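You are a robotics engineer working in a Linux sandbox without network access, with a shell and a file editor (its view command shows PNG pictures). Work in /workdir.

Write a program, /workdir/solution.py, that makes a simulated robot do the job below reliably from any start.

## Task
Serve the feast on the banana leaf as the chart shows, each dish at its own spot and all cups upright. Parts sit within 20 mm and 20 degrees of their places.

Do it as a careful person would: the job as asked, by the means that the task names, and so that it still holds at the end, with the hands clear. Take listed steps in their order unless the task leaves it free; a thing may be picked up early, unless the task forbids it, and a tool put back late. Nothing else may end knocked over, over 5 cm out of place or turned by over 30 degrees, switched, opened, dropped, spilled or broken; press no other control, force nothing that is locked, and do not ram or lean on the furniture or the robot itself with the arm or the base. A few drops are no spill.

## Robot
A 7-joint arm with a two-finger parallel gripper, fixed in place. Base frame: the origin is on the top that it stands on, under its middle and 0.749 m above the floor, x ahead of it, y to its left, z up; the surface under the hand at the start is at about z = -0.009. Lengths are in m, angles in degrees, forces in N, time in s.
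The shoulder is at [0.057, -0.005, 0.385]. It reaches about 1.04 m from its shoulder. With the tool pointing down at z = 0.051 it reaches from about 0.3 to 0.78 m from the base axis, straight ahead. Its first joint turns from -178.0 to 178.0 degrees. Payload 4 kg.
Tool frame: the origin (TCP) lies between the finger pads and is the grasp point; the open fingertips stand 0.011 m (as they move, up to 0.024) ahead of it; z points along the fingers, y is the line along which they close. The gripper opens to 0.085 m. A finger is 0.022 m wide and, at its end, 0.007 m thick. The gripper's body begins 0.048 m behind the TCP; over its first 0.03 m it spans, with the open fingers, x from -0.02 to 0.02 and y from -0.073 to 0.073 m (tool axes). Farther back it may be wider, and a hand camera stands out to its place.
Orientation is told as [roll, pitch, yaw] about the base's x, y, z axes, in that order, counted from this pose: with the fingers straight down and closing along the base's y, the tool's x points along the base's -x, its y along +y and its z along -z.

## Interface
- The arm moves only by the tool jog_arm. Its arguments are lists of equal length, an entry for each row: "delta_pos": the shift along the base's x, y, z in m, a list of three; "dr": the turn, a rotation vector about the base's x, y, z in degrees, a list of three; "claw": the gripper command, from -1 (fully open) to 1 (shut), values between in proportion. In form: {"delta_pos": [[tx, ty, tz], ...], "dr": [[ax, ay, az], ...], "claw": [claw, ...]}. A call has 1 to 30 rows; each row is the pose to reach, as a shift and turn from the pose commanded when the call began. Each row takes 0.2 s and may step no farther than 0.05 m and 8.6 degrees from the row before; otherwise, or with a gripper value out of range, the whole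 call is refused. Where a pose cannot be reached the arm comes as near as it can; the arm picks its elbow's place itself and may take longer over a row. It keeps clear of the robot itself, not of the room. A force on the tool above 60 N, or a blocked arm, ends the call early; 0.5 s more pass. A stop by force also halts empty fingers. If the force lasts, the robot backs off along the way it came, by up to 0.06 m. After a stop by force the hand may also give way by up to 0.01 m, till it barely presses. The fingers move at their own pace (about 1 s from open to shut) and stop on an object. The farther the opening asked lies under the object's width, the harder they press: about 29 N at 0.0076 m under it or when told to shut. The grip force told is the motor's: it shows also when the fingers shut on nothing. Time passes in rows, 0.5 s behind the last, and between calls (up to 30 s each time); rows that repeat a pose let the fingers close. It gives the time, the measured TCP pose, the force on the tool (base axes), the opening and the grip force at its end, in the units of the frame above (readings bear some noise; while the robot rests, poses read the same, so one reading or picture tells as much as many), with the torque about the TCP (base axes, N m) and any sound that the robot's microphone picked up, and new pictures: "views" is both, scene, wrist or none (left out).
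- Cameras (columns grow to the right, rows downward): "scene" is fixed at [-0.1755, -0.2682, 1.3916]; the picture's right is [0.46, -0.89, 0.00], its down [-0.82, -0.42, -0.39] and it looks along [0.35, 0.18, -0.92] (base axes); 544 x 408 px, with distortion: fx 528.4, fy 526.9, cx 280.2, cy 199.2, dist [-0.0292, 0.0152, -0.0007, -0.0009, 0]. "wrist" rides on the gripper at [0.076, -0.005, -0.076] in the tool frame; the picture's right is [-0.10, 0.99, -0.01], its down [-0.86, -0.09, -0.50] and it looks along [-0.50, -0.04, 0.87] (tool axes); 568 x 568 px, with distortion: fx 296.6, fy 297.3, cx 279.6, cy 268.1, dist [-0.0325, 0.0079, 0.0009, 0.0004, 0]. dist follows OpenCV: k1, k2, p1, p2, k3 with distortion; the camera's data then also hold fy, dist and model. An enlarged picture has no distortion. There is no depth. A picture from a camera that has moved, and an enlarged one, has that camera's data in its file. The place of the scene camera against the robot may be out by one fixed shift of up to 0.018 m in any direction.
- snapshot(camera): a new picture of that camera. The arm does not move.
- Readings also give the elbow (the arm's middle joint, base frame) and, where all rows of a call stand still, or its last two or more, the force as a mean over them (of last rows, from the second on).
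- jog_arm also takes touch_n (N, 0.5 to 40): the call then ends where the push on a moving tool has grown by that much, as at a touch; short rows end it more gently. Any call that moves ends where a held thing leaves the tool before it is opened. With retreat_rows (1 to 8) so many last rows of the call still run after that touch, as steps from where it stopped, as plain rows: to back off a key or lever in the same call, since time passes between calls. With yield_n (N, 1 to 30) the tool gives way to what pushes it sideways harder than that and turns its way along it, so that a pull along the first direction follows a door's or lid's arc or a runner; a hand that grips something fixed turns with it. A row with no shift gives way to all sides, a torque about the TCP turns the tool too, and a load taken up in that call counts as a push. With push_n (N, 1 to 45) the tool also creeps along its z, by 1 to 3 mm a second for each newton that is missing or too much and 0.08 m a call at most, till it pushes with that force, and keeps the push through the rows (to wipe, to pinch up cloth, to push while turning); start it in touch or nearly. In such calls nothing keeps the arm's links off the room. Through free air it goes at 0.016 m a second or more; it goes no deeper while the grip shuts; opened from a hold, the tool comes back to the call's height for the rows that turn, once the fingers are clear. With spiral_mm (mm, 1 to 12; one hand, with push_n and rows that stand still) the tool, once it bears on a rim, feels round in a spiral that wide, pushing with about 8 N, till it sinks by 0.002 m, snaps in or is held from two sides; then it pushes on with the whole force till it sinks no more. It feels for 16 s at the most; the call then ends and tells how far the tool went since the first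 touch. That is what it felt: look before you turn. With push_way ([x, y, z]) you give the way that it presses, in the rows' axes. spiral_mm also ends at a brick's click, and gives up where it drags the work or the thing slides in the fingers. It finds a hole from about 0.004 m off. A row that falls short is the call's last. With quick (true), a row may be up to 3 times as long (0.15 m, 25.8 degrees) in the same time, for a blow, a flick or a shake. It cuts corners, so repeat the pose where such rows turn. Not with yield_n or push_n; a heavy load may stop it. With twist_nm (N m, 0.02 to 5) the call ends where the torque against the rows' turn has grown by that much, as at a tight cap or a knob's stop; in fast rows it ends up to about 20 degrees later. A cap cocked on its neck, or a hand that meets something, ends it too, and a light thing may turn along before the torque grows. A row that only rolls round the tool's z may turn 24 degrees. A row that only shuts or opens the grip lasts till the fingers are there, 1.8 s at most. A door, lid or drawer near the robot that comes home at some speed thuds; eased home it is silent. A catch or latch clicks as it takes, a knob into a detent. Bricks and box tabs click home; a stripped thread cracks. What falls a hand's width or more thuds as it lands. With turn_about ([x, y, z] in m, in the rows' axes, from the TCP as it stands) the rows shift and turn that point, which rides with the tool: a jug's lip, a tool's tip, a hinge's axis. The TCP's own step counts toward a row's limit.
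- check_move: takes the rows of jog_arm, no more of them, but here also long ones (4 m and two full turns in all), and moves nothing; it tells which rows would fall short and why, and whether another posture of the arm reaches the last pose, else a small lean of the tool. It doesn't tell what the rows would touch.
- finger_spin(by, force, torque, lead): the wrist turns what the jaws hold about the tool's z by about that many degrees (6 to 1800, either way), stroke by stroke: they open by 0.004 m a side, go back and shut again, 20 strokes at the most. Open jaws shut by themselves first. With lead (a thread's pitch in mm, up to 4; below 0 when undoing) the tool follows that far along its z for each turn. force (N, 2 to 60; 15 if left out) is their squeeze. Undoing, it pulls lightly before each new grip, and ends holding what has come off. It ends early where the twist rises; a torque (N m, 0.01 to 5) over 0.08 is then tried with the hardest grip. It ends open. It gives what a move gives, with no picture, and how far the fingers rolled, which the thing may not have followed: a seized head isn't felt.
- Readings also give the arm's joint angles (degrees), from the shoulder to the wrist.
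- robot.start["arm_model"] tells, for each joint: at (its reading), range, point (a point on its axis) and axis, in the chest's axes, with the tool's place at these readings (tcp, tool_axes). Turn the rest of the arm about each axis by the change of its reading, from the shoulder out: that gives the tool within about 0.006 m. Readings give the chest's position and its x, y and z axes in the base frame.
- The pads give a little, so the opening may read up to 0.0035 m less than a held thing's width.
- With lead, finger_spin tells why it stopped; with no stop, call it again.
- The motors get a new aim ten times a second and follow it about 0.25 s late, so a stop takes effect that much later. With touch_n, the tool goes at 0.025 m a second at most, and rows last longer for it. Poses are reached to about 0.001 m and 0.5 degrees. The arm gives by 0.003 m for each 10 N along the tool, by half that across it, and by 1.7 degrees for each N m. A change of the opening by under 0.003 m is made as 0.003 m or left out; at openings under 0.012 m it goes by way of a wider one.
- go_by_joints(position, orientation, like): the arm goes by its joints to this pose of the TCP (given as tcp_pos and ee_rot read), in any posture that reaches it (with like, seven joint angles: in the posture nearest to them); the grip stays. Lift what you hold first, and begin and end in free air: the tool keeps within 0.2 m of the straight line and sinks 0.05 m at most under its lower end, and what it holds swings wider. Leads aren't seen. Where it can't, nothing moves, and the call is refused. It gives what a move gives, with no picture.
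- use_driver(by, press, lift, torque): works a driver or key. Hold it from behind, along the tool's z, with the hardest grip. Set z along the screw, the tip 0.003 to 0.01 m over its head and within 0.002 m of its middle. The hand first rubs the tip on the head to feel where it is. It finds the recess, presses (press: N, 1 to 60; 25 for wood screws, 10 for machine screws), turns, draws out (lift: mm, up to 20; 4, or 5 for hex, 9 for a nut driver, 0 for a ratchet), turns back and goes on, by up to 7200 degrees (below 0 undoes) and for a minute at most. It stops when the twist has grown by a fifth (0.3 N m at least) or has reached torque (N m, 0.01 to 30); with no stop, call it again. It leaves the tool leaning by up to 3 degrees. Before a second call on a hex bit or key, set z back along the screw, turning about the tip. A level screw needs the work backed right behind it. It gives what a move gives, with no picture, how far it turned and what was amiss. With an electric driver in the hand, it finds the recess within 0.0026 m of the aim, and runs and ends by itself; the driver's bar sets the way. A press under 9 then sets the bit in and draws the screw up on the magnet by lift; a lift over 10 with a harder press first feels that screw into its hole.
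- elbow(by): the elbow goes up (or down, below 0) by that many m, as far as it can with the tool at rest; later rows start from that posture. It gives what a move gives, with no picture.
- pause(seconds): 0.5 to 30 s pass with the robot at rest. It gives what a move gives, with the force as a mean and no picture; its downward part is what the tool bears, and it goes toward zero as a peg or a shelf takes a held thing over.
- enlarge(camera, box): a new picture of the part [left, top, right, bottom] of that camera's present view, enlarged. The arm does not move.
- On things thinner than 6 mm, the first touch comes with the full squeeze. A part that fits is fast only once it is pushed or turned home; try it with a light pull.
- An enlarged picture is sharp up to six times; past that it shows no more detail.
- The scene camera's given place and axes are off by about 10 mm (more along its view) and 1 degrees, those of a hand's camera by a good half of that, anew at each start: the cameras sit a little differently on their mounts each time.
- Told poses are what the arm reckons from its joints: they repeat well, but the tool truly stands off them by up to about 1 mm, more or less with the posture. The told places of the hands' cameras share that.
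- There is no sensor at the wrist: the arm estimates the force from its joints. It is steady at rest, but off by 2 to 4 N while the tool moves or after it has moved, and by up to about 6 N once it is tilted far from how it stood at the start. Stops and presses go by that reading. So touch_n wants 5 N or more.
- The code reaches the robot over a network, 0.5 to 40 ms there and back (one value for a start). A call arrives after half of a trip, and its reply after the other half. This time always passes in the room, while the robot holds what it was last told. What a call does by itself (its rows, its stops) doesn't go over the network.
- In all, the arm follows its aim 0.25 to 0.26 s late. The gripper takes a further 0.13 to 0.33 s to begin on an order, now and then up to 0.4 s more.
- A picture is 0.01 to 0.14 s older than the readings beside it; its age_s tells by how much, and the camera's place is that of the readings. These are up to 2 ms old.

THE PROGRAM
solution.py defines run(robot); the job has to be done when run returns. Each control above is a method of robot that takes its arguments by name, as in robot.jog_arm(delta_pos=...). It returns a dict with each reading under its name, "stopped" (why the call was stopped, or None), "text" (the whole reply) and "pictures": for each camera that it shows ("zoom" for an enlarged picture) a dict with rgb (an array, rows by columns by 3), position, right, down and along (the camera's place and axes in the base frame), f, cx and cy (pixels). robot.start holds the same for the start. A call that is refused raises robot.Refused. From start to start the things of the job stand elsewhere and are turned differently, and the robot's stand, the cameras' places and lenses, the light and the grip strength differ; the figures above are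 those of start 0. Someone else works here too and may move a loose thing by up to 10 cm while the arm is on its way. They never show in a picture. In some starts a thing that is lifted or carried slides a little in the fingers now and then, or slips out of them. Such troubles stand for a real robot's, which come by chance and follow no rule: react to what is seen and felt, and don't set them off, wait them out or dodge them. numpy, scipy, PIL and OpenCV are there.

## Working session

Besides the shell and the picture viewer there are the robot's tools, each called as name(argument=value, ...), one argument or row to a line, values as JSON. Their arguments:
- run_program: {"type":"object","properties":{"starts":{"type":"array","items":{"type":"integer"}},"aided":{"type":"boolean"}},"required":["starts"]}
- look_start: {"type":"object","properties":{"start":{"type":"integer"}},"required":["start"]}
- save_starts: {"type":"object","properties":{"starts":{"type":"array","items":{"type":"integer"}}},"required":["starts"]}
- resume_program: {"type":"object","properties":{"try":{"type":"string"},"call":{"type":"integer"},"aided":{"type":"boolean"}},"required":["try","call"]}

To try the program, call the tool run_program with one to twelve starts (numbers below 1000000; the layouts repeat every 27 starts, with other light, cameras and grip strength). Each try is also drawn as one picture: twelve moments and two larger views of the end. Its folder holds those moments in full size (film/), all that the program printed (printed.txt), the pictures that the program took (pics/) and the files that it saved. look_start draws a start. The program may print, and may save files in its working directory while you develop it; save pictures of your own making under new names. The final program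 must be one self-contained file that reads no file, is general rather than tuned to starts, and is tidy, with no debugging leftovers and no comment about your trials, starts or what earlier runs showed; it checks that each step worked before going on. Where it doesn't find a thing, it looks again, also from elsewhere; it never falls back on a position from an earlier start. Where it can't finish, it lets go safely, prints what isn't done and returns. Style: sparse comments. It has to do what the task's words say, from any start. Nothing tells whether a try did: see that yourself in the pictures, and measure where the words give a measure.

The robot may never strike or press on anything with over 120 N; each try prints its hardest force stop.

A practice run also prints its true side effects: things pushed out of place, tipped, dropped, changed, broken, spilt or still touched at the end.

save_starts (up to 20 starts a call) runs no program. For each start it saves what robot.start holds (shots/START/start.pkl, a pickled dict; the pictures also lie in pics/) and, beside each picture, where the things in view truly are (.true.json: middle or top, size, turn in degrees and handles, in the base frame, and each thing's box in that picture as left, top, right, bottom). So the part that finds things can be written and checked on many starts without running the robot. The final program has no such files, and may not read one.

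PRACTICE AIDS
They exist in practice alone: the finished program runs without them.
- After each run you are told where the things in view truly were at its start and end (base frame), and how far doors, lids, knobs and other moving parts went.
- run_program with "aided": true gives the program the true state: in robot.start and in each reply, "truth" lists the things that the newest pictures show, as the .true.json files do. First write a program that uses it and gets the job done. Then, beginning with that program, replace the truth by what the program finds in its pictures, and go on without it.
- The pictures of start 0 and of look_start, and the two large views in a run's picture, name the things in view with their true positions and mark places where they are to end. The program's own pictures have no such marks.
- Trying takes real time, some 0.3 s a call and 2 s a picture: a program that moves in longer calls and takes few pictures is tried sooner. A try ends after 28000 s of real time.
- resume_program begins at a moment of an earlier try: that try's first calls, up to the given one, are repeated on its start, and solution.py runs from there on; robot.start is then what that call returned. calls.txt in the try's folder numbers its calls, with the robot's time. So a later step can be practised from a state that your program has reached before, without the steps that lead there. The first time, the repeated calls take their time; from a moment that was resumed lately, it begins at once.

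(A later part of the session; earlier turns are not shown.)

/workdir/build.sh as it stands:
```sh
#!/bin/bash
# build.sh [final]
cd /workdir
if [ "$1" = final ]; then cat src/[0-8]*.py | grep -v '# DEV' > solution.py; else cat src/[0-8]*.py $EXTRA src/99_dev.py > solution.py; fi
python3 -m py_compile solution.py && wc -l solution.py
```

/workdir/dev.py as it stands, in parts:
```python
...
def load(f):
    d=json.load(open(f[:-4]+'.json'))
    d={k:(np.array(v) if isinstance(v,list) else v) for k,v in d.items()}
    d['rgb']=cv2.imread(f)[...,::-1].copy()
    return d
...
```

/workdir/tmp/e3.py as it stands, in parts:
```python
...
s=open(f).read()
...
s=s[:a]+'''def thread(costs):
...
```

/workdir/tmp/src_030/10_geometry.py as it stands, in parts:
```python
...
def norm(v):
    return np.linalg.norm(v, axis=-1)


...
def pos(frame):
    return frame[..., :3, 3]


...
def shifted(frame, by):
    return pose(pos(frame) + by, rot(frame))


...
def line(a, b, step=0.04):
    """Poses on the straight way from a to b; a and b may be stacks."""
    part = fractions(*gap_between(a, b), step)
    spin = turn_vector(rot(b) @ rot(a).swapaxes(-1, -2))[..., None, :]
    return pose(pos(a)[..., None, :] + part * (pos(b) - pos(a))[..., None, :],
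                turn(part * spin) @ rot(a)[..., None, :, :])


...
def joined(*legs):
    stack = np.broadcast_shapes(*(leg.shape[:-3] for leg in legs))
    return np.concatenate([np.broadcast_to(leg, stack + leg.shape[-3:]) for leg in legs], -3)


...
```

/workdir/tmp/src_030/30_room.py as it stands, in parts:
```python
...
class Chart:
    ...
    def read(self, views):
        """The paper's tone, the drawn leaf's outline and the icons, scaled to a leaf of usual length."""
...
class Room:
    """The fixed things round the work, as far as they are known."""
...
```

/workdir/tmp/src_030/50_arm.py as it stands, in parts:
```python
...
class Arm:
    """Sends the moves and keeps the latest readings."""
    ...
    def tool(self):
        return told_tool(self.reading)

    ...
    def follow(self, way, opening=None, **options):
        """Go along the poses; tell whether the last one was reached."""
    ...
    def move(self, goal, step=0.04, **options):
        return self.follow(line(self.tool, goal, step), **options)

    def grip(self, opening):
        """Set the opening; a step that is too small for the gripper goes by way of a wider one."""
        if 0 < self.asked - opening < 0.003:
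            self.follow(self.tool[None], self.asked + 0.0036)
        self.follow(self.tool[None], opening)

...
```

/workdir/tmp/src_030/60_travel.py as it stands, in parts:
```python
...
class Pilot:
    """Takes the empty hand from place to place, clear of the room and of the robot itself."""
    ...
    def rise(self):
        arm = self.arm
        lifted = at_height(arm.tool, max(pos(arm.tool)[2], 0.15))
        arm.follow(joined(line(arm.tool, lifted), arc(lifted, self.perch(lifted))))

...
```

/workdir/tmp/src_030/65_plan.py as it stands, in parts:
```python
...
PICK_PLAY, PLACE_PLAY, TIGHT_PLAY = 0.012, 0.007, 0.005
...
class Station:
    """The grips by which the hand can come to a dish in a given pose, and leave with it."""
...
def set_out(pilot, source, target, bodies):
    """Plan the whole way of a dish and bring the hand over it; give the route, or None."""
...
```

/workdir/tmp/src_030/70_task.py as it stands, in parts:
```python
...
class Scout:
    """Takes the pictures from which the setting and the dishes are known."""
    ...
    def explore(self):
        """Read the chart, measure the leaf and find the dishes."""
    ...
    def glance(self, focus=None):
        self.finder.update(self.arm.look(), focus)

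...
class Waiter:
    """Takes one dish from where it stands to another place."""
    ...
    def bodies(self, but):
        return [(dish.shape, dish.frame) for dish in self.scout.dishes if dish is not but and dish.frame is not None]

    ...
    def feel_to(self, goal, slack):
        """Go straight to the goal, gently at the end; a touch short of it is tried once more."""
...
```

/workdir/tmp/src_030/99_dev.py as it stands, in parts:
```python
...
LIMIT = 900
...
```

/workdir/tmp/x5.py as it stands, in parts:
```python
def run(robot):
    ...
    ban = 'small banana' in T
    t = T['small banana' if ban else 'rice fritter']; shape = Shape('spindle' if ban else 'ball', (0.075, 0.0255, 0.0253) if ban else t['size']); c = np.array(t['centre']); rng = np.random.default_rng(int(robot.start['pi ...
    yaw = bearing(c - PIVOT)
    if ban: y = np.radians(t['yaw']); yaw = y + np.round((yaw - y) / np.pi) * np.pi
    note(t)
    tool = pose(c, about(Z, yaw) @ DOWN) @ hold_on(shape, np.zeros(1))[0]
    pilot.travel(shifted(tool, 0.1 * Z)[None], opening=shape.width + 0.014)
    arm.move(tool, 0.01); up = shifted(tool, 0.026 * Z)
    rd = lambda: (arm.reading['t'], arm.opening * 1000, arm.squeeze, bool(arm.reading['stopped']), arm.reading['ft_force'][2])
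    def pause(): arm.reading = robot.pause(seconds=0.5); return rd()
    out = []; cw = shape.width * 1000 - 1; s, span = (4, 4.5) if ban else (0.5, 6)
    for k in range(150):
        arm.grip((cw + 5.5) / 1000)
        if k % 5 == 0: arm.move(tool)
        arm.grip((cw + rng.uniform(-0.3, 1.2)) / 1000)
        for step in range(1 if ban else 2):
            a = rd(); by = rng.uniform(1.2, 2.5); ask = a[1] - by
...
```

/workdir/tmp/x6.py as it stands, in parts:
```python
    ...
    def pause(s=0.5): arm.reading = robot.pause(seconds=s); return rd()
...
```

```bash
cd /workdir && sed -n 8,26p tmp/x2.py | cut -c1-220; python3 - <<'EOF'
import pickle,glob,numpy as np
from collections import Counter
C=Counter();S=Counter()
for f in glob.glob('runs/021_*/x.pkl'):
    n=0
    for d,gap,mode,wait,ask,R in pickle.load(open(f,'rb')):
        res=R[-1][1]-ask;sp=any(r[3] for r in R) or np.ptp([r[2] for r in R[1:]])>5
        if 0.9<res<1.7:
            for key in (mode,('wait',wait),('gap',gap)): C[key]+=1;S[key]+=sp
        if sp and n<7: n+=1;print(f[-9:-6],mode,gap,' '.join('%.1f:%.1f/%.0f%s'%(r[0]-R[0][0],r[1]-ask,r[2],'S'*r[3]) for r in R))
print({str(k):(int(S[k]),C[k]) for k in C})
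EOF
```

```text
    pilot.rise()
    t = T['jaggery banana chunk']; shape = Shape('cube', t['size']); c = np.array(t['centre']); rng = np.random.default_rng(int(c[0] * 1000))
    yaw = np.radians(t['yaw']); yaw += np.round((bearing(c - PIVOT) - yaw) / (np.pi / 2)) * np.pi / 2
    tool = pose(c, about(Z, yaw) @ DOWN) @ hold_on(shape, np.zeros(1))[0]
    pilot.travel(shifted(tool, 0.1 * Z)[None], opening=shape.width + 0.014)
    arm.move(tool, 0.01)
    arm.grip(shape.width - 0.005); W = arm.opening * 1000 + 0.5
    def g(w, rows=((0, 0, 0),), **k):
        return robot.jog_arm(delta_pos=[list(r) for r in rows], dr=[[0, 0, 0]] * len(rows), claw=[1 - 2 * w / 85] * len(rows), **k)
    out = []
    for k in range(420):
        d = rng.uniform(0.1, 3); gap = rng.choice([3.2, 4.5, 7, 10, 15]); mode = rng.choice(['one', 'one', 'move', 'four']); wait = rng.random() < 0.3
        ask = W - d
        a = g(ask + gap, [(0, 0, 0.002 * (mode == 'move'))])
        if wait or mode == 'move': a = robot.pause(seconds=1.0)
        R = [a, g(ask, {'one': [(0, 0, 0)], 'move': [(0, 0, -0.002)], 'four': [(0, 0, 0)] * 4}[mode])]
        R += [robot.pause(seconds=0.5) for _ in range(2)]
        out.append((d, gap, mode, wait, ask, [(r['t'], r['gripper_width'] * 1000, r['gripper_force'], bool(r['stopped'])) for r in R]))
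        if k % 10 == 9:
218 one 3.2 0.0:4.2/0 0.9:1.0/12 1.9:1.3/4 3.0:1.3/4
218 move 4.5 0.0:4.3/0 1.2:1.1/11 2.3:1.4/3 3.3:1.4/4
216 four 15.0 0.0:15.3/0 1.9:1.7/7S 2.9:1.4/5 3.9:1.4/6
216 one 10.0 0.0:9.2/0 1.1:1.4/15 2.1:1.4/7 3.1:1.4/6
216 four 3.2 0.0:3.5/0 1.7:6.1/1S 2.8:0.9/5 3.8:0.9/5
216 move 10.0 0.0:10.3/0 1.3:0.7/39 2.3:1.3/9 3.3:1.3/8
216 four 4.5 0.0:4.6/0 1.9:7.2/1S 3.0:1.4/7 4.0:1.4/8
216 one 3.2 0.0:3.6/0 1.2:0.4/53 2.2:1.3/6 3.2:1.3/6
216 one 3.2 0.0:3.5/0 1.2:0.3/50 2.3:7.9/0 3.3:1.2/6
243 move 10.0 0.0:10.1/0 1.2:0.8/8 2.3:0.5/20 3.3:9.8/0
243 move 10.0 0.0:10.2/0 1.2:0.6/7 2.2:9.9/0 3.2:1.2/1
243 one 3.2 0.0:3.1/0 1.3:0.7/7 2.3:7.9/1 3.3:1.3/2
243 one 15.0 0.0:15.2/0 2.0:0.8/12 3.0:1.4/2 4.0:1.4/3
243 one 4.5 0.0:4.5/0 1.0:0.9/8 2.0:1.5/2 3.0:1.5/3
243 move 7.0 0.0:7.3/0 1.2:0.7/7 2.2:0.4/20 3.3:1.3/2
243 one 7.0 0.0:7.4/0 0.9:0.8/7 1.9:0.5/17 3.0:1.4/3
{'one': (12, 224), "('wait', False)": (19, 290), "('gap', np.float64(4.5))": (5, 85), "('gap', np.float64(3.2))": (6, 102), 'move': (9, 92), "('gap', np.float64(15.0))": (7, 71), "('gap', np.float64(7.0))": (4, 84), "('gap', np.float64(10.0))": (5, 88), "('wait', True)": (8, 140), 'four': (6, 114)}
```

```bash
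cd /workdir && python3 - <<'EOF'
import pickle,glob,re
for run in sorted(glob.glob('runs/019_*')+glob.glob('runs/020_*')):
    L=pickle.load(open(run+'/log.pkl','rb'));txt=open(run+'/dev.txt').read()
    print(run,len(L),open(run+'/printed.txt').read()[:700] if '020' in run else '')
    for k,name,w in re.findall(r'\[(\d+) \d+s\] held (rice|pappadam) (0\.\d+)',txt):
        j=k=int(k)
        while len(L[j][1].get('claw',[0]))==1: j-=1
        w=float(w)*1000
        print('  ',name,' '.join('%.1f>%.1f/%.1f'%((1-kw['claw'][-1])/2*85-w if 'claw' in kw else 0,r['gripper_width']*1000-w,r['gripper_force']) for _,kw,r in L[j+1:k+1] if r['gripper_width']*1000-w<1.2))
EOF
sed -n 1,45p tmp/x1.py | cut -c1-200
```

```text
runs/019_start216 380 
   rice 0.5>0.8/0.2 0.1>0.0/0.1 -0.2>0.0/0.1 -0.6>0.0/0.0 -0.9>-1.2/0.1 -1.3>-1.2/0.1 -1.6>-1.2/0.2 -2.0>-1.8/0.1 -2.3>-1.8/0.1 -2.7>-1.8/0.1 0.9>0.8/0.1 -3.0>-2.7/0.5 0.6>0.8/0.0 -3.4>-2.7/0.9 0.2>0.0/0.0 -3.7>-3.5/1.3
   rice 0.1>0.0/0.1 -0.2>0.0/0.0 -0.6>-0.6/0.1 -0.9>-0.6/0.1 -1.3>-0.6/0.0 -1.6>-1.8/0.0 -2.0>-1.8/0.0 -2.3>-1.8/0.0 -2.7>-2.7/1.6
   rice 0.5>0.8/0.1 0.1>0.0/0.1 -0.2>0.0/0.0 -0.6>0.0/0.0 -0.9>-1.2/0.2 -1.3>-0.6/0.5 -1.6>-0.6/0.4 -2.0>-1.5/0.6 -2.3>-3.5/6.3
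   pappadam 0.5>0.7/0.0 0.2>0.7/0.0 -0.2>0.7/0.0 -0.5>-0.5/0.1 -0.9>-0.5/0.1 -1.2>-1.4/0.0 -1.6>-1.4/0.7 -1.9>-1.4/0.1 -2.3>-1.9/1.3
runs/019_start218 481 
   rice 0.5>1.0/0.1 0.2>1.0/0.1 -0.2>-0.2/0.1 -0.5>-0.2/0.0 -0.9>-1.0/0.1 -1.2>-1.0/0.0 -1.6>-1.0/0.1 -1.9>-1.8/0.6 -2.3>-1.8/0.1 1.3>1.0/0.1 -2.6>-2.6/1.1 -3.0>-2.2/0.5 0.6>1.0/0.0 -3.3>-2.6/1.5
   rice 0.5>0.2/0.0 0.2>0.2/0.1 -0.2>0.2/0.0 -0.5>-0.6/0.0 -0.9>-0.6/0.1 -1.2>-0.6/0.1 -1.6>-1.4/0.7 -1.9>-1.4/0.7 -2.3>-1.8/1.1 1.3>1.0/0.1 -2.6>-2.2/1.5
   pappadam 0.5>0.8/0.0 0.2>0.8/0.1 -0.2>0.0/0.1 -0.5>0.0/0.1 -0.9>0.0/0.1 -1.2>-0.8/0.6 -1.6>-1.2/1.8
runs/019_start219 373 
   rice 0.5>0.4/0.1 0.1>0.4/0.0 -0.2>0.4/0.2 -0.6>-0.4/0.1 -0.9>-0.4/0.0 -1.3>-0.4/0.1 -1.6>-1.1/0.8 -2.0>-1.1/0.5 -2.3>-1.9/1.2
   rice 0.5>1.1/0.1 0.1>0.0/0.0 -0.2>0.0/0.0 -0.6>0.0/0.0 -0.9>-0.8/0.0 -1.3>-0.8/0.1 -1.6>-0.8/0.1 -2.0>-1.9/1.3
   pappadam 0.5>1.0/0.1 0.1>0.2/0.0 -0.2>0.2/0.1 -0.6>-0.9/0.0 -0.9>-0.9/0.0 -1.3>-0.9/0.0 -1.6>-1.6/0.9 -2.0>-1.6/0.7 -2.3>-1.3/0.3 -2.7>-2.0/1.3
runs/020_start216 404 
runs/020_start219 406 


def run(robot):
    arm = Arm(robot); room = Room(); room.clearance = lambda p: 1 + 0 * p[..., 0]; pilot = Pilot(arm, room); rng = np.random.default_rng(1)
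    T = {t['name']: t for t in robot.start['truth']}
    pilot.rise()
    def rd():
        return '%.1f/%.1f%s' % (arm.opening * 1000, arm.squeeze, '!' if arm.reading['stopped'] else '')
    for name, form in (('red rice mound', 'dome'), ('small pappadam', 'ball'), ('rice fritter', 'ball')):
        if name not in T: continue
        t = T[name]; shape = Shape(form, t['size']); c = np.array(t['centre'])
        tool = pose(c, about(Z, bearing(c - PIVOT)) @ DOWN) @ hold_on(shape, np.zeros(1))[0]
        pilot.travel(shifted(tool, 0.1 * Z)[None], opening=shape.width + 0.014)
        arm.move(tool, 0.01)
        note(name, t['size'])
        for k in range(26):
            d = rng.uniform(0.001, 0.008); ask = shape.width - d
            arm.grip(shape.width + 0.003); t0 = arm.reading['t']
            arm.grip(ask); s = ['d%.1f ask%.1f %.1fs' % (d * 1000, ask * 1000, arm.reading['t'] - t0), rd()]
            for _ in range(2): arm.grip(ask); s.append(rd())
            if k % 2:
                arm.follow([shifted(tool, 0.012 * Z), shifted(tool, 0.012 * Z + 0.012 * X), shifted(tool, 0.012 * Z)]); s += ['up', rd()]
                arm.move(tool, 0.004, touch_n=6)
            note(*s)
        arm.grip(shape.width + 0.014); arm.move(shifted(tool, 0.12 * Z))
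```

```bash
cd /workdir && cat > tmp/x9.py <<'EOF'


def run(robot):
    import pickle
    global LIMIT; LIMIT = 10 ** 5
    scout = Scout(Pilot(Arm(robot), Room())); arm, pilot = scout.arm, scout.pilot; waiter = Waiter(scout)
    scout.explore()
    rng = np.random.default_rng(int(robot.start['pictures']['wrist']['f'] * 1000)); out = []
    for n, dish in enumerate(scout.dishes):
        if dish.lost or dish.name not in ('rice', 'curd'): continue
        st = Station(pilot, dish.shape, dish.frame, PICK_PLAY)
        route = set_out(pilot, st, st, waiter.bodies(dish))
        if route is None: continue
        scout.glance(dish)
        if dish.lost: continue
        mend = dish.frame @ np.linalg.inv(st.frame)
        start, hover = mend @ st.tool[route.take], mend @ st.hover(route.take)
        rd = lambda: (round(1000 * (arm.opening - arm.asked), 1), arm.squeeze, bool(arm.reading['stopped']), arm.reading['t'])
        if arm.move(hover) and waiter.feel_to(start, 0.003):
            for k in range(36 if dish.name == 'rice' else 2):
                under = rng.uniform(1.8, min(4.6, 3.0 + k / 12)) if dish.name == 'rice' else 5
                arm.grip(dish.shape.width - under / 1000); R = [rd()]
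                arm.grip(arm.asked); R.append(rd())
                arm.follow(joined(line(start, shifted(start, 0.02 * Z), 0.012))); R.append(rd())
                arm.reading = robot.pause(seconds=1.0); R.append(rd())
                t = min(arm.reading['truth'], key=lambda t: norm(np.array(t['centre']) - pos(dish.frame)))
                out.append((n, under, R, 1000 * (t['centre'][2] - pos(dish.frame)[2]), t['tilt']))
                arm.move(start, 0.007); arm.grip(st.opening)
                if dish.name == 'rice' and (np.ptp([r[0] for r in R]) > 1.5 or np.ptp([r[1] for r in R]) > 6): break
                arm.follow([shifted(start, 0.002 * Z), start], touch_n=7)
        pickle.dump(out, open('x.pkl', 'wb'))
        arm.grip(st.opening); arm.move(hover)
    pilot.rise()
EOF
EXTRA=tmp/x9.py ./build.sh
```

```text
2058 solution.py
```

run_program(
  starts=[222,229,240,241,218,230],
  aided=true,
)

```text
start 222: the program ran to its end; ended at 510 s after 373 calls; force stops 0; side effects: sadya rice0 broken; sadya rice1 broken; picture: runs/032_start222/film.png
truly, at the start (base frame, m): thoran cup middle [0.425, 0.088, 0.02], turned 123.0 degrees; curd relish cup middle [0.614, 0.121, 0.019], turned -109.0 degrees; beetroot relish cup middle [0.254, -0.461, 0.019], turned -124.0 degrees; avial cup middle [0.57, 0.016, 0.019], turned -138.0 degrees; fried bean cup middle [0.072, -0.338, 0.019], turned 62.0 degrees; pumpkin curry cup middle [0.048, -0.175, 0.019], turned 118.0 degrees; ginger pickle cup middle [0.509, 0.114, 0.016], turned -69.0 degrees; mango pickle cup middle [0.155, -0.222, 0.018], turned -119.0 degrees; lime pickle cup middle [0.472, 0.263, 0.016], turned 123.0 degrees; jaggery payasam tumbler middle [0.619, 0.184, 0.031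], turned -146.0 degrees; milk payasam tumbler middle [0.276, -0.306, 0.033], turned 57.0 degrees; red rice mound middle [0.344, -0.041, 0.024], turned -45.0 degrees; red rice mound middle [0.425, -0.076, 0.024], turned -22.0 degrees; small pappadam middle [0.076, -0.466, 0.013], turned -129.0 degrees; rice fritter middle [0.173, -0.395, 0.018], turned 110.0 degrees; jaggery banana chunk middle [0.681, 0.121, 0.013], turned 81.0 degrees
truly, at the end (base frame, m): thoran cup middle [0.425, 0.089, 0.02], turned 123.0 degrees; curd relish cup middle [0.614, 0.121, 0.019], turned -109.0 degrees; beetroot relish cup middle [0.254, -0.461, 0.019], turned -124.0 degrees; avial cup middle [0.57, 0.016, 0.019], turned -138.0 degrees; fried bean cup middle [0.072, -0.338, 0.019], turned 62.0 degrees; pumpkin curry cup middle [0.048, -0.175, 0.019], turned 118.0 degrees; ginger pickle cup middle [0.509, 0.114, 0.016], turned -69.0 degrees; mango pickle cup middle [0.155, -0.222, 0.018], turned -119.0 degrees; lime pickle cup middle [0.472, 0.263, 0.016], turned 123.0 degrees; jaggery payasam tumbler middle [0.619, 0.184, 0.031], turned -146.0 degrees; milk payasam tumbler middle [0.276, -0.306, 0.033], turned 57.0 degrees; red rice mound middle [0.342, -0.038, 0.024], turned -45.0 degrees; red rice mound middle [0.427, -0.076, 0.024], turned -23.0 degrees; small pappadam middle [0.076, -0.466, 0.013], turned -129.0 degrees; rice fritter middle [0.173, -0.395, 0.018], turned 110.0 degrees; jaggery banana chunk middle [0.681, 0.121, 0.013], turned 81.0 degrees

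start 229: the program ran to its end; ended at 723 s after 578 calls; force stops 0; side effects: sadya rice0 broken; sadya rice1 broken; picture: runs/032_start229/film.png
truly, at the start (base frame, m): thoran cup middle [0.285, 0.352, 0.018], turned 27.0 degrees; curd relish cup middle [0.216, 0.194, 0.018], turned -137.0 degrees; beetroot relish cup middle [0.274, 0.128, 0.018], turned 172.0 degrees; avial cup middle [0.772, -0.059, 0.018], turned 63.0 degrees; fried bean cup middle [0.586, -0.36, 0.006], turned -31.0 degrees; pumpkin curry cup middle [0.328, 0.215, 0.018], turned -165.0 degrees; ginger pickle cup middle [0.806, -0.185, 0.015], turned -16.0 degrees; mango pickle cup middle [0.157, 0.094, 0.015], turned -140.0 degrees; lime pickle cup middle [0.635, -0.208, 0.015], turned 7.0 degrees; jaggery payasam tumbler middle [0.239, 0.255, 0.031], turned -169.0 degrees; milk payasam tumbler middle [0.856, -0.099, 0.031], turned -3.0 degrees; red rice mound middle [0.388, 0.074, 0.023], turned -3.0 degrees; red rice mound middle [0.736, -0.229, 0.021], turned -28.0 degrees; small pappadam middle [0.883, -0.235, 0.004], turned -30.0 degrees; rice fritter middle [0.416, 0.2, 0.018], turned -119.0 degrees; jaggery banana chunk middle [0.31, 0.297, 0.011], turned -12.0 degrees
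truly, at the end (base frame, m): thoran cup middle [0.285, 0.352, 0.018], turned 27.0 degrees; curd relish cup middle [0.216, 0.195, 0.018], turned -138.0 degrees; beetroot relish cup middle [0.274, 0.128, 0.018], turned 172.0 degrees; avial cup middle [0.772, -0.059, 0.018], turned 63.0 degrees; fried bean cup middle [0.586, -0.36, 0.006], turned -31.0 degrees; pumpkin curry cup middle [0.328, 0.215, 0.018], turned -165.0 degrees; ginger pickle cup middle [0.806, -0.185, 0.015], turned -16.0 degrees; mango pickle cup middle [0.157, 0.094, 0.015], turned -140.0 degrees; lime pickle cup middle [0.635, -0.208, 0.015], turned 7.0 degrees; jaggery payasam tumbler middle [0.239, 0.255, 0.031], turned -169.0 degrees; milk payasam tumbler middle [0.856, -0.099, 0.031], turned -3.0 degrees; red rice mound middle [0.385, 0.072, 0.023], turned -6.0 degrees; red rice mound middle [0.736, -0.23, 0.021], turned -28.0 degrees; small pappadam middle [0.883, -0.235, 0.004], turned -30.0 degrees; rice fritter middle [0.416, 0.2, 0.018], turned -118.0 degrees; jaggery banana chunk middle [0.31, 0.297, 0.011], turned -12.0 degrees

start 240: the program ran to its end; ended at 808 s after 588 calls; force stops 0; side effects: none; picture: runs/032_start240/film.png
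truly, at the start (base frame, m): thoran cup middle [0.446, 0.41, 0.017], turned 151.0 degrees; curd relish cup middle [0.266, -0.231, 0.017], turned 147.0 degrees; beetroot relish cup middle [0.437, 0.514, 0.017], turned -172.0 degrees; avial cup middle [0.302, 0.361, 0.017], turned -35.0 degrees; fried bean cup middle [0.52, -0.125, 0.017], turned 32.0 degrees; pumpkin curry cup middle [0.208, -0.144, 0.017], turned 19.0 degrees; ginger pickle cup middle [0.183, 0.44, 0.014], turned 35.0 degrees; mango pickle cup middle [0.312, -0.095, 0.016], turned -41.0 degrees; lime pickle cup middle [0.459, -0.203, 0.014], turned -134.0 degrees; jaggery payasam tumbler middle [0.062, 0.501, 0.013], turned 95.0 degrees; milk payasam tumbler middle [0.442, -0.317, 0.03], turned 139.0 degrees; red rice mound middle [0.355, 0.164, 0.022], turned -26.0 degrees; red rice mound middle [0.412, 0.583, 0.015], turned 82.0 degrees; small pappadam middle [0.377, -0.351, 0.004], turned -117.0 degrees; rice fritter middle [0.368, 0.48, 0.016], turned 118.0 degrees; jaggery banana chunk middle [0.34, 0.306, 0.013], turned -174.0 degrees
truly, at the end (base frame, m): thoran cup middle [0.446, 0.41, 0.017], turned 151.0 degrees; curd relish cup middle [0.266, -0.232, 0.017], turned 147.0 degrees; beetroot relish cup middle [0.437, 0.514, 0.017], turned -172.0 degrees; avial cup middle [0.302, 0.361, 0.017], turned -35.0 degrees; fried bean cup middle [0.52, -0.125, 0.017], turned 32.0 degrees; pumpkin curry cup middle [0.208, -0.144, 0.017], turned 19.0 degrees; ginger pickle cup middle [0.183, 0.44, 0.014], turned 35.0 degrees; mango pickle cup middle [0.312, -0.095, 0.016], turned -41.0 degrees; lime pickle cup middle [0.459, -0.203, 0.014], turned -134.0 degrees; jaggery payasam tumbler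 middle [0.062, 0.501, 0.013], turned 95.0 degrees; milk payasam tumbler middle [0.442, -0.317, 0.03], turned 139.0 degrees; red rice mound middle [0.357, 0.168, 0.022], turned -30.0 degrees; red rice mound middle [0.411, 0.586, 0.009], turned 90.0 degrees; small pappadam middle [0.377, -0.352, 0.004], turned -116.0 degrees; rice fritter middle [0.368, 0.48, 0.016], turned 118.0 degrees; jaggery banana chunk middle [0.34, 0.306, 0.013], turned -174.0 degrees

start 241: the program ran to its end; ended at 614 s after 469 calls; force stops 0; side effects: sadya rice1 broken; picture: runs/032_start241/film.png
truly, at the start (base frame, m): curd relish cup middle [0.276, 0.214, 0.023], turned 142.0 degrees; beetroot relish cup middle [0.447, 0.336, 0.023], turned -57.0 degrees; avial cup middle [0.498, -0.275, 0.023], turned -107.0 degrees; fried bean cup middle [0.167, 0.232, 0.023], turned -87.0 degrees; pumpkin curry cup middle [0.387, 0.235, 0.023], turned -107.0 degrees; ginger pickle cup middle [0.305, -0.357, 0.02], turned -93.0 degrees; mango pickle cup middle [0.362, 0.3, 0.02], turned 10.0 degrees; lime pickle cup middle [0.487, -0.418, 0.02], turned 75.0 degrees; jaggery payasam tumbler middle [0.39, 0.102, 0.038], turned -64.0 degrees; milk payasam tumbler middle [0.446, -0.456, 0.036], turned 105.0 degrees; red rice mound middle [0.242, 0.323, 0.026], turned 57.0 degrees; red rice mound middle [0.324, -0.454, 0.026], turned 91.0 degrees; small pappadam middle [0.298, -0.122, 0.019], turned 72.0 degrees; rice fritter middle [0.169, 0.326, 0.022], turned -102.0 degrees; jaggery banana chunk middle [0.078, 0.283, 0.006], turned 11.0 degrees; small banana middle [0.405, -0.257, 0.022], turned -73.0 degrees
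truly, at the end (base frame, m): thoran cup middle [0.202, -0.361, 0.023], turned 132.0 degrees; curd relish cup middle [0.276, 0.215, 0.023], turned 142.0 degrees; beetroot relish cup middle [0.447, 0.336, 0.023], turned -57.0 degrees; avial cup middle [0.498, -0.275, 0.023], turned -107.0 degrees; fried bean cup middle [0.167, 0.232, 0.023], turned -87.0 degrees; pumpkin curry cup middle [0.387, 0.235, 0.023], turned -107.0 degrees; ginger pickle cup middle [0.305, -0.357, 0.02], turned -93.0 degrees; mango pickle cup middle [0.362, 0.3, 0.02], turned 10.0 degrees; lime pickle cup middle [0.487, -0.418, 0.02], turned 75.0 degrees; jaggery payasam tumbler middle [0.39, 0.102, 0.038], turned -64.0 degrees; milk payasam tumbler middle [0.446, -0.456, 0.036], turned 105.0 degrees; red rice mound middle [0.239, 0.322, 0.026], turned 57.0 degrees; red rice mound middle [0.326, -0.457, 0.026], turned 90.0 degrees; small pappadam middle [0.298, -0.122, 0.019], turned 72.0 degrees; rice fritter middle [0.169, 0.326, 0.022], turned -102.0 degrees; jaggery banana chunk middle [0.078, 0.283, 0.006], turned 11.0 degrees

start 218: the program ran to its end; ended at 564 s after 417 calls; force stops 0; side effects: none; picture: runs/032_start218/film.png
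truly, at the start (base frame, m): thoran cup middle [0.521, -0.171, 0.017], turned 115.0 degrees; curd relish cup middle [0.303, 0.339, 0.019], turned -13.0 degrees; beetroot relish cup middle [0.522, 0.1, 0.019], turned -87.0 degrees; avial cup middle [0.054, 0.313, 0.017], turned -25.0 degrees; pumpkin curry cup middle [0.7, 0.038, 0.017], turned 59.0 degrees; ginger pickle cup middle [-0.056, 0.324, 0.015], turned 18.0 degrees; mango pickle cup middle [0.585, -0.072, 0.015], turned 110.0 degrees; lime pickle cup middle [-0.005, 0.36, 0.015], turned 61.0 degrees; jaggery payasam tumbler middle [0.182, 0.406, 0.03], turned 5.0 degrees; milk payasam tumbler middle [0.423, 0.065, 0.031], turned 156.0 degrees; red rice mound middle [0.169, 0.472, 0.021], turned 43.0 degrees; red rice mound middle [0.326, 0.209, 0.023], turned -132.0 degrees; small pappadam middle [0.141, 0.343, 0.012], turned -18.0 degrees; rice fritter middle [0.433, -0.033, 0.017], turned -165.0 degrees; jaggery banana chunk middle [0.112, 0.429, 0.012], turned -171.0 degrees; small banana middle [0.536, 0.001, 0.016], turned -142.0 degrees
truly, at the end (base frame, m): thoran cup middle [0.521, -0.171, 0.017], turned 115.0 degrees; curd relish cup middle [0.303, 0.34, 0.019], turned -13.0 degrees; beetroot relish cup middle [0.522, 0.1, 0.019], turned -87.0 degrees; avial cup middle [0.054, 0.313, 0.017], turned -25.0 degrees; pumpkin curry cup middle [0.7, 0.038, 0.017], turned 59.0 degrees; ginger pickle cup middle [-0.056, 0.324, 0.015], turned 18.0 degrees; mango pickle cup middle [0.585, -0.072, 0.015], turned 110.0 degrees; lime pickle cup middle [-0.005, 0.36, 0.015], turned 61.0 degrees; jaggery payasam tumbler middle [0.182, 0.406, 0.03], turned 5.0 degrees; milk payasam tumbler middle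 [0.423, 0.065, 0.031], turned 156.0 degrees; red rice mound middle [0.17, 0.472, 0.021], turned 45.0 degrees; red rice mound middle [0.326, 0.21, 0.023], turned -135.0 degrees; small pappadam middle [0.141, 0.343, 0.012], turned -18.0 degrees; rice fritter middle [0.433, -0.033, 0.017], turned -165.0 degrees; jaggery banana chunk middle [0.112, 0.429, 0.012], turned -171.0 degrees; small banana middle [0.536, 0.001, 0.016], turned -142.0 degrees

start 230: the program ran to its end; ended at 692 s after 535 calls; force stops 0; side effects: sadya rice1 broken; picture: runs/032_start230/film.png
truly, at the start (base frame, m): thoran cup middle [0.022, 0.52, 0.019], turned -5.0 degrees; curd relish cup middle [0.423, -0.046, 0.019], turned 11.0 degrees; beetroot relish cup middle [0.004, 0.406, 0.019], turned -15.0 degrees; avial cup middle [0.224, 0.009, 0.019], turned 82.0 degrees; fried bean cup middle [-0.013, 0.587, 0.019], turned 59.0 degrees; pumpkin curry cup middle [0.549, 0.151, 0.019], turned -25.0 degrees; ginger pickle cup middle [-0.085, 0.464, 0.015], turned 110.0 degrees; mango pickle cup middle [-0.204, 0.392, 0.015], turned -3.0 degrees; lime pickle cup middle [0.366, 0.0, 0.015], turned -25.0 degrees; jaggery payasam tumbler middle [0.094, 0.569, 0.032], turned -2.0 degrees; milk payasam tumbler middle [0.464, -0.111, 0.032], turned 13.0 degrees; red rice mound middle [-0.077, 0.366, 0.022], turned 126.0 degrees; red rice mound middle [0.202, 0.341, 0.024], turned -120.0 degrees; small pappadam middle [0.334, 0.181, 0.015], turned 1.0 degrees; rice fritter middle [0.507, 0.042, 0.017], turned 139.0 degrees; jaggery banana chunk middle [-0.154, 0.34, 0.012], turned -119.0 degrees
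truly, at the end (base frame, m): thoran cup middle [0.022, 0.52, 0.019], turned -5.0 degrees; curd relish cup middle [0.424, -0.046, 0.019], turned 11.0 degrees; beetroot relish cup middle [0.004, 0.406, 0.019], turned -15.0 degrees; avial cup middle [0.224, 0.009, 0.019], turned 82.0 degrees; fried bean cup middle [-0.013, 0.587, 0.019], turned 59.0 degrees; pumpkin curry cup middle [0.549, 0.151, 0.019], turned -25.0 degrees; ginger pickle cup middle [-0.085, 0.464, 0.015], turned 110.0 degrees; mango pickle cup middle [-0.204, 0.392, 0.015], turned -3.0 degrees; lime pickle cup middle [0.366, 0.0, 0.015], turned -25.0 degrees; jaggery payasam tumbler middle [0.094, 0.569, 0.032], turned -2.0 degrees; milk payasam tumbler middle [0.464, -0.111, 0.032], turned 13.0 degrees; red rice mound middle [-0.081, 0.368, 0.022], turned 121.0 degrees; red rice mound middle [0.202, 0.342, 0.024], turned -120.0 degrees; small pappadam middle [0.334, 0.181, 0.015], turned 1.0 degrees; rice fritter middle [0.507, 0.042, 0.017], turned 139.0 degrees; jaggery banana chunk middle [-0.154, 0.34, 0.012], turned -119.0 degrees
```

```bash
cd /workdir; python3 - <<'EOF'
import pickle,glob,numpy as np
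A=[]
for f in sorted(glob.glob('runs/032_*/x.pkl')):
    O=pickle.load(open(f,'rb'));print(f[-9:-6],'cup',O[0][2][1][:2])
    for n in (11,12):
        Q=[o for o in O if o[0]==n];s=[]
        for k,(_,u,R,up,tilt) in enumerate(Q):
            sp=np.ptp([r[0] for r in R])>1.5 or np.ptp([r[1] for r in R])>6
            A.append((u,sp,up>12,R[1][1],R[1][0]))
            if sp: s.append('#%d u%.1f '%(k,u)+' '.join('%.1f/%.0f'%r[:2] for r in R)+' up%d'%up)
        print('   ',len(Q),''.join('^' if o[3]>12 else '_' for o in Q),*s)
A=np.array(A)
for a in np.arange(1.8,4.6,0.4):
    m=(A[:,0]>=a)&(A[:,0]<a+0.4);print('%.1f n %d spikes %d lifted %.2f force %.1f res %.1f'%(a,m.sum(),A[m,1].sum(),A[m,2].mean(),np.median(A[m,3]),np.median(A[m,4])))
for a,b in ((0,.2),(.2,.4),(.4,.7),(.7,1),(1,1.5),(1.5,99)):
    m=(A[:,3]>=a)&(A[:,3]<b);print(a,m.sum(),A[m,2].mean().round(2),end='; ')
EOF
```

```text
218 cup (np.float64(3.4), 17.8)
    22 _^_____^^_^__^_^^__^__ #21 u4.3 -1.5/21 2.0/0 -1.3/0 -1.3/0 up0
    27 ^^^______^__^^_^^_^^____^^_ #26 u4.2 3.0/0 0.2/0 0.2/0 0.2/0 up0
222 cup (np.float64(3.5), 28.2)
    7 ^^^^^^_ #6 u3.0 -1.9/25 0.1/0 0.1/0 0.1/0 up0
    36 ^^_^_____^__^______^^^^___^_^_^^^___
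229 cup (np.float64(3.7), 26.8)
    36 ^^^^^^^^^^__________________________
    36 ^^__________________________________
230 cup (np.float64(4.5), 35.1)
    30 _^__^_^_^^_^__^^_^^^^_^^_^^^^_ #29 u4.5 -0.7/16 -0.1/0 -0.1/0 -0.1/0 up0
    36 ^^^^___^_^^^^_^^_^^_^__^^^_^^___^^_^
240 cup (np.float64(3.4), 24.6)
    36 ^^__^__^^^____^_^^^^^^^__^^^_^^^^___
    36 ^^^_^^^^^^^^_^^^^^__^_____^_________
241 cup (np.float64(4.4), 21.6)
    36 _^__^^______^^^^____________________
    20 __^^_^_^_^^___^__^^_ #19 u3.8 -0.8/13 0.5/0 0.5/0 0.5/0 up0
1.8 n 62 spikes 0 lifted 0.11 force 0.1 res 0.3
2.2 n 74 spikes 0 lifted 0.20 force 0.1 res 0.1
2.6 n 73 spikes 1 lifted 0.47 force 0.5 res 0.3
3.0 n 56 spikes 0 lifted 0.62 force 0.8 res 0.4
3.4 n 52 spikes 1 lifted 0.71 force 1.4 res 0.3
3.8 n 24 spikes 1 lifted 0.46 force 0.6 res 0.4
4.2 n 17 spikes 2 lifted 0.47 force 1.1 res 0.3
0 176 0.0; 0.2 22 0.05; 0.4 20 0.6; 0.7 34 0.97; 1 37 0.86; 1.5 69 1.0; 
```

```bash
cd /workdir; python3 - <<'EOF'
import pickle,glob,numpy as np
for f in sorted(glob.glob('runs/023_*/x.pkl')):
    O=[o for o in pickle.load(open(f,'rb')) if o[2]]
    print(f[-9:-6],len(O),sum(np.ptp([r[2] for r in o[5]])>3 or np.ptp([r[1] for r in o[5]])>1.5 for o in O),' '.join('d%.1f:%.1f/z%.0f%s'%(o[1],o[5][-1][2],o[5][0][4]-o[4][4],'S'*o[5][0][3]) for o in O[:16]))
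s=open('tmp/x9.py').read()
a=s.index("        if arm.move(hover) and");b=s.index("        pickle.dump")
s=s[:a]+'''        top = shifted(start, 0.026 * Z)
        if arm.move(hover) and arm.move(top):
            for k in range(30):
                under = rng.uniform(2.2, min(5.2, 3.4 + k / 8)); short = rng.choice([0, 0.004])
                low = shifted(start, short * Z)
                arm.grip(dish.shape.width - under / 1000); R = [rd()]
                arm.move(low, 0.004, touch_n=14); R.append(rd()); left = 1000 * (pos(arm.tool) - pos(low))[2]
                arm.grip(arm.asked); R.append(rd())
                arm.follow(joined(line(start, shifted(start, 0.02 * Z), 0.012))); R.append(rd())
                arm.reading = robot.pause(seconds=1.0); R.append(rd())
                t = min(arm.reading['truth'], key=lambda t: norm(np.array(t['centre']) - pos(dish.frame)))
                out.append((n, under, R, 1000 * (t['centre'][2] - pos(dish.frame)[2]), t['tilt'], short, left))
                arm.move(low, 0.005, touch_n=7); arm.grip(st.opening); arm.move(top)
'''+s[b:]
s=s.replace("('rice', 'curd')","('rice',)").replace("arm.reading['t'])","arm.reading['ft_force'][2])")
open('tmp/x10.py','w').write(s)
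EOF
EXTRA=tmp/x10.py ./build.sh
```

```text
216 14 0 d1.2:0.5/z1S d3.7:0.4/z1S d0.6:0.3/z1S d3.0:1.0/z1S d1.5:1.7/z1S d0.6:0.1/z1 d1.7:1.1/z0S d0.7:0.2/z1S d3.2:1.0/z1S d3.7:1.1/z-1S d1.8:0.8/z-0S d0.9:0.3/z-1S d2.1:0.6/z1S d1.4:1.3/z0S
218 0 0 
219 20 0 d2.9:0.6/z1S d0.8:0.9/z0S d3.5:0.1/z2S d2.5:0.9/z1S d3.4:0.6/z1S d3.5:0.8/z0S d0.9:0.3/z0S d3.0:0.8/z1S d1.0:0.6/z3 d1.4:0.3/z1 d1.1:1.0/z-2S d2.2:0.5/z2S d2.4:0.5/z-1S d2.7:1.1/z0S d2.4:0.8/z-1S d3.7:0.9/z-1S
2059 solution.py
```

run_program(
  starts=[222,223,218,230],
  aided=true,
)

```text
start 222: the program ran to its end; ended at 718 s after 534 calls; force stops 0; side effects: none; picture: runs/033_start222/film.png
truly, at the start (base frame, m): thoran cup middle [0.425, 0.088, 0.02], turned 123.0 degrees; curd relish cup middle [0.614, 0.121, 0.019], turned -109.0 degrees; beetroot relish cup middle [0.254, -0.461, 0.019], turned -124.0 degrees; avial cup middle [0.57, 0.016, 0.019], turned -138.0 degrees; fried bean cup middle [0.072, -0.338, 0.019], turned 62.0 degrees; pumpkin curry cup middle [0.048, -0.175, 0.019], turned 118.0 degrees; ginger pickle cup middle [0.509, 0.114, 0.016], turned -69.0 degrees; mango pickle cup middle [0.155, -0.222, 0.018], turned -119.0 degrees; lime pickle cup middle [0.472, 0.263, 0.016], turned 123.0 degrees; jaggery payasam tumbler middle [0.619, 0.184, 0.031], turned -146.0 degrees; milk payasam tumbler middle [0.276, -0.306, 0.033], turned 57.0 degrees; red rice mound middle [0.344, -0.041, 0.024], turned -45.0 degrees; red rice mound middle [0.425, -0.076, 0.024], turned -22.0 degrees; small pappadam middle [0.076, -0.466, 0.013], turned -129.0 degrees; rice fritter middle [0.173, -0.395, 0.018], turned 110.0 degrees; jaggery banana chunk middle [0.681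, 0.121, 0.013], turned 81.0 degrees
truly, at the end (base frame, m): thoran cup middle [0.425, 0.089, 0.02], turned 124.0 degrees; curd relish cup middle [0.614, 0.121, 0.019], turned -109.0 degrees; beetroot relish cup middle [0.254, -0.461, 0.019], turned -124.0 degrees; avial cup middle [0.57, 0.016, 0.019], turned -138.0 degrees; fried bean cup middle [0.072, -0.338, 0.019], turned 62.0 degrees; pumpkin curry cup middle [0.048, -0.175, 0.019], turned 118.0 degrees; ginger pickle cup middle [0.509, 0.114, 0.016], turned -69.0 degrees; mango pickle cup middle [0.155, -0.222, 0.018], turned -119.0 degrees; lime pickle cup middle [0.472, 0.263, 0.016], turned 123.0 degrees; jaggery payasam tumbler middle [0.619, 0.184, 0.031], turned -146.0 degrees; milk payasam tumbler middle [0.276, -0.306, 0.033], turned 57.0 degrees; red rice mound middle [0.34, -0.038, 0.024], turned -30.0 degrees; red rice mound middle [0.425, -0.077, 0.024], turned -15.0 degrees; small pappadam middle [0.076, -0.466, 0.013], turned -129.0 degrees; rice fritter middle [0.173, -0.395, 0.018], turned 110.0 degrees; jaggery banana chunk middle [0.681, 0.121, 0.013], turned 81.0 degrees

start 223: the program ran to its end; ended at 426 s after 290 calls; force stops 0; side effects: none; picture: runs/033_start223/film.png
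truly, at the start (base frame, m): thoran cup middle [0.179, -0.213, 0.02], turned -36.0 degrees; curd relish cup middle [0.712, 0.078, 0.02], turned 48.0 degrees; beetroot relish cup middle [0.232, -0.06, 0.022], turned 59.0 degrees; avial cup middle [0.169, -0.122, 0.02], turned 55.0 degrees; fried bean cup middle [0.642, 0.145, 0.02], turned 38.0 degrees; pumpkin curry cup middle [0.781, 0.135, 0.02], turned 63.0 degrees; ginger pickle cup middle [0.642, 0.336, 0.017], turned -44.0 degrees; mango pickle cup middle [0.31, -0.099, 0.019], turned -154.0 degrees; lime pickle cup middle [0.728, 0.262, 0.017], turned -156.0 degrees; jaggery payasam tumbler middle [0.858, 0.163, 0.034], turned -165.0 degrees; milk payasam tumbler middle [0.293, -0.418, 0.034], turned 51.0 degrees; red rice mound middle [0.655, 0.0, 0.026], turned -163.0 degrees; red rice mound middle [0.71, 0.182, 0.023], turned 134.0 degrees; small pappadam middle [0.351, -0.268, 0.016], turned 19.0 degrees; rice fritter middle [0.228, -0.282, 0.019], turned 20.0 degrees; jaggery banana chunk middle [0.59, 0.12, 0.015], turned 145.0 degrees
truly, at the end (base frame, m): thoran cup middle [0.179, -0.213, 0.02], turned -36.0 degrees; curd relish cup middle [0.712, 0.078, 0.02], turned 48.0 degrees; beetroot relish cup middle [0.231, -0.06, 0.022], turned 60.0 degrees; avial cup middle [0.169, -0.122, 0.02], turned 55.0 degrees; fried bean cup middle [0.642, 0.145, 0.02], turned 38.0 degrees; pumpkin curry cup middle [0.781, 0.135, 0.02], turned 63.0 degrees; ginger pickle cup middle [0.642, 0.336, 0.017], turned -44.0 degrees; mango pickle cup middle [0.31, -0.099, 0.019], turned -154.0 degrees; lime pickle cup middle [0.728, 0.262, 0.017], turned -156.0 degrees; jaggery payasam tumbler middle [0.858,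 0.163, 0.034], turned -165.0 degrees; milk payasam tumbler middle [0.293, -0.418, 0.034], turned 51.0 degrees; red rice mound middle [0.652, 0.002, 0.026], turned -165.0 degrees; red rice mound middle [0.637, 0.227, 0.023], turned 131.0 degrees; small pappadam middle [0.351, -0.268, 0.016], turned 19.0 degrees; rice fritter middle [0.228, -0.282, 0.019], turned 20.0 degrees; jaggery banana chunk middle [0.59, 0.12, 0.015], turned 145.0 degrees

start 218: the program ran to its end; ended at 728 s after 536 calls; force stops 0; side effects: none; picture: runs/033_start218/film.png
truly, at the start (base frame, m): thoran cup middle [0.521, -0.171, 0.017], turned 115.0 degrees; curd relish cup middle [0.303, 0.339, 0.019], turned -13.0 degrees; beetroot relish cup middle [0.522, 0.1, 0.019], turned -87.0 degrees; avial cup middle [0.054, 0.313, 0.017], turned -25.0 degrees; pumpkin curry cup middle [0.7, 0.038, 0.017], turned 59.0 degrees; ginger pickle cup middle [-0.056, 0.324, 0.015], turned 18.0 degrees; mango pickle cup middle [0.585, -0.072, 0.015], turned 110.0 degrees; lime pickle cup middle [-0.005, 0.36, 0.015], turned 61.0 degrees; jaggery payasam tumbler middle [0.182, 0.406, 0.03], turned 5.0 degrees; milk payasam tumbler middle [0.423, 0.065, 0.031], turned 156.0 degrees; red rice mound middle [0.169, 0.472, 0.021], turned 43.0 degrees; red rice mound middle [0.326, 0.209, 0.023], turned -132.0 degrees; small pappadam middle [0.141, 0.343, 0.012], turned -18.0 degrees; rice fritter middle [0.433, -0.033, 0.017], turned -165.0 degrees; jaggery banana chunk middle [0.112, 0.429, 0.012], turned -171.0 degrees; small banana middle [0.536, 0.001, 0.016], turned -142.0 degrees
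truly, at the end (base frame, m): thoran cup middle [0.521, -0.171, 0.017], turned 115.0 degrees; curd relish cup middle [0.303, 0.339, 0.019], turned -13.0 degrees; beetroot relish cup middle [0.522, 0.1, 0.019], turned -87.0 degrees; avial cup middle [0.054, 0.313, 0.017], turned -25.0 degrees; pumpkin curry cup middle [0.7, 0.038, 0.017], turned 59.0 degrees; ginger pickle cup middle [-0.056, 0.324, 0.015], turned 18.0 degrees; mango pickle cup middle [0.585, -0.072, 0.015], turned 110.0 degrees; lime pickle cup middle [-0.005, 0.36, 0.015], turned 61.0 degrees; jaggery payasam tumbler middle [0.257, 0.446, 0.03], turned 4.0 degrees; milk payasam tumbler middle [0.423, 0.065, 0.031], turned 156.0 degrees; red rice mound middle [0.17, 0.472, 0.021], turned 45.0 degrees; red rice mound middle [0.328, 0.21, 0.023], turned -135.0 degrees; small pappadam middle [0.141, 0.343, 0.012], turned -18.0 degrees; rice fritter middle [0.433, -0.033, 0.017], turned -165.0 degrees; jaggery banana chunk middle [0.112, 0.429, 0.012], turned -171.0 degrees; small banana middle [0.536, 0.001, 0.016], turned -142.0 degrees

start 230: the program ran to its end; ended at 721 s after 534 calls; force stops 0; side effects: none; picture: runs/033_start230/film.png
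truly, at the start (base frame, m): thoran cup middle [0.022, 0.52, 0.019], turned -5.0 degrees; curd relish cup middle [0.423, -0.046, 0.019], turned 11.0 degrees; beetroot relish cup middle [0.004, 0.406, 0.019], turned -15.0 degrees; avial cup middle [0.224, 0.009, 0.019], turned 82.0 degrees; fried bean cup middle [-0.013, 0.587, 0.019], turned 59.0 degrees; pumpkin curry cup middle [0.549, 0.151, 0.019], turned -25.0 degrees; ginger pickle cup middle [-0.085, 0.464, 0.015], turned 110.0 degrees; mango pickle cup middle [-0.204, 0.392, 0.015], turned -3.0 degrees; lime pickle cup middle [0.366, 0.0, 0.015], turned -25.0 degrees; jaggery payasam tumbler middle [0.094, 0.569, 0.032], turned -2.0 degrees; milk payasam tumbler middle [0.464, -0.111, 0.032], turned 13.0 degrees; red rice mound middle [-0.077, 0.366, 0.022], turned 126.0 degrees; red rice mound middle [0.202, 0.341, 0.024], turned -120.0 degrees; small pappadam middle [0.334, 0.181, 0.015], turned 1.0 degrees; rice fritter middle [0.507, 0.042, 0.017], turned 139.0 degrees; jaggery banana chunk middle [-0.154, 0.34, 0.012], turned -119.0 degrees
truly, at the end (base frame, m): thoran cup middle [0.022, 0.52, 0.019], turned -5.0 degrees; curd relish cup middle [0.423, -0.046, 0.019], turned 11.0 degrees; beetroot relish cup middle [0.004, 0.406, 0.019], turned -15.0 degrees; fried bean cup middle [-0.013, 0.587, 0.019], turned 59.0 degrees; pumpkin curry cup middle [0.549, 0.151, 0.019], turned -25.0 degrees; ginger pickle cup middle [-0.085, 0.464, 0.015], turned 110.0 degrees; mango pickle cup middle [-0.204, 0.392, 0.015], turned -3.0 degrees; lime pickle cup middle [0.366, 0.0, 0.015], turned -25.0 degrees; jaggery payasam tumbler middle [0.094, 0.569, 0.032], turned -2.0 degrees; red rice mound middle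 [-0.092, 0.358, 0.022], turned 138.0 degrees; red rice mound middle [0.201, 0.338, 0.024], turned -120.0 degrees; small pappadam middle [0.334, 0.182, 0.015], turned 1.0 degrees; rice fritter middle [0.507, 0.042, 0.017], turned 139.0 degrees; jaggery banana chunk middle [-0.154, 0.34, 0.012], turned -119.0 degrees; jaggery banana chunk middle [0.575, 0.071, 0.012], turned 13.0 degrees; small banana middle [0.469, 0.148, 0.017], turned -156.0 degrees
```

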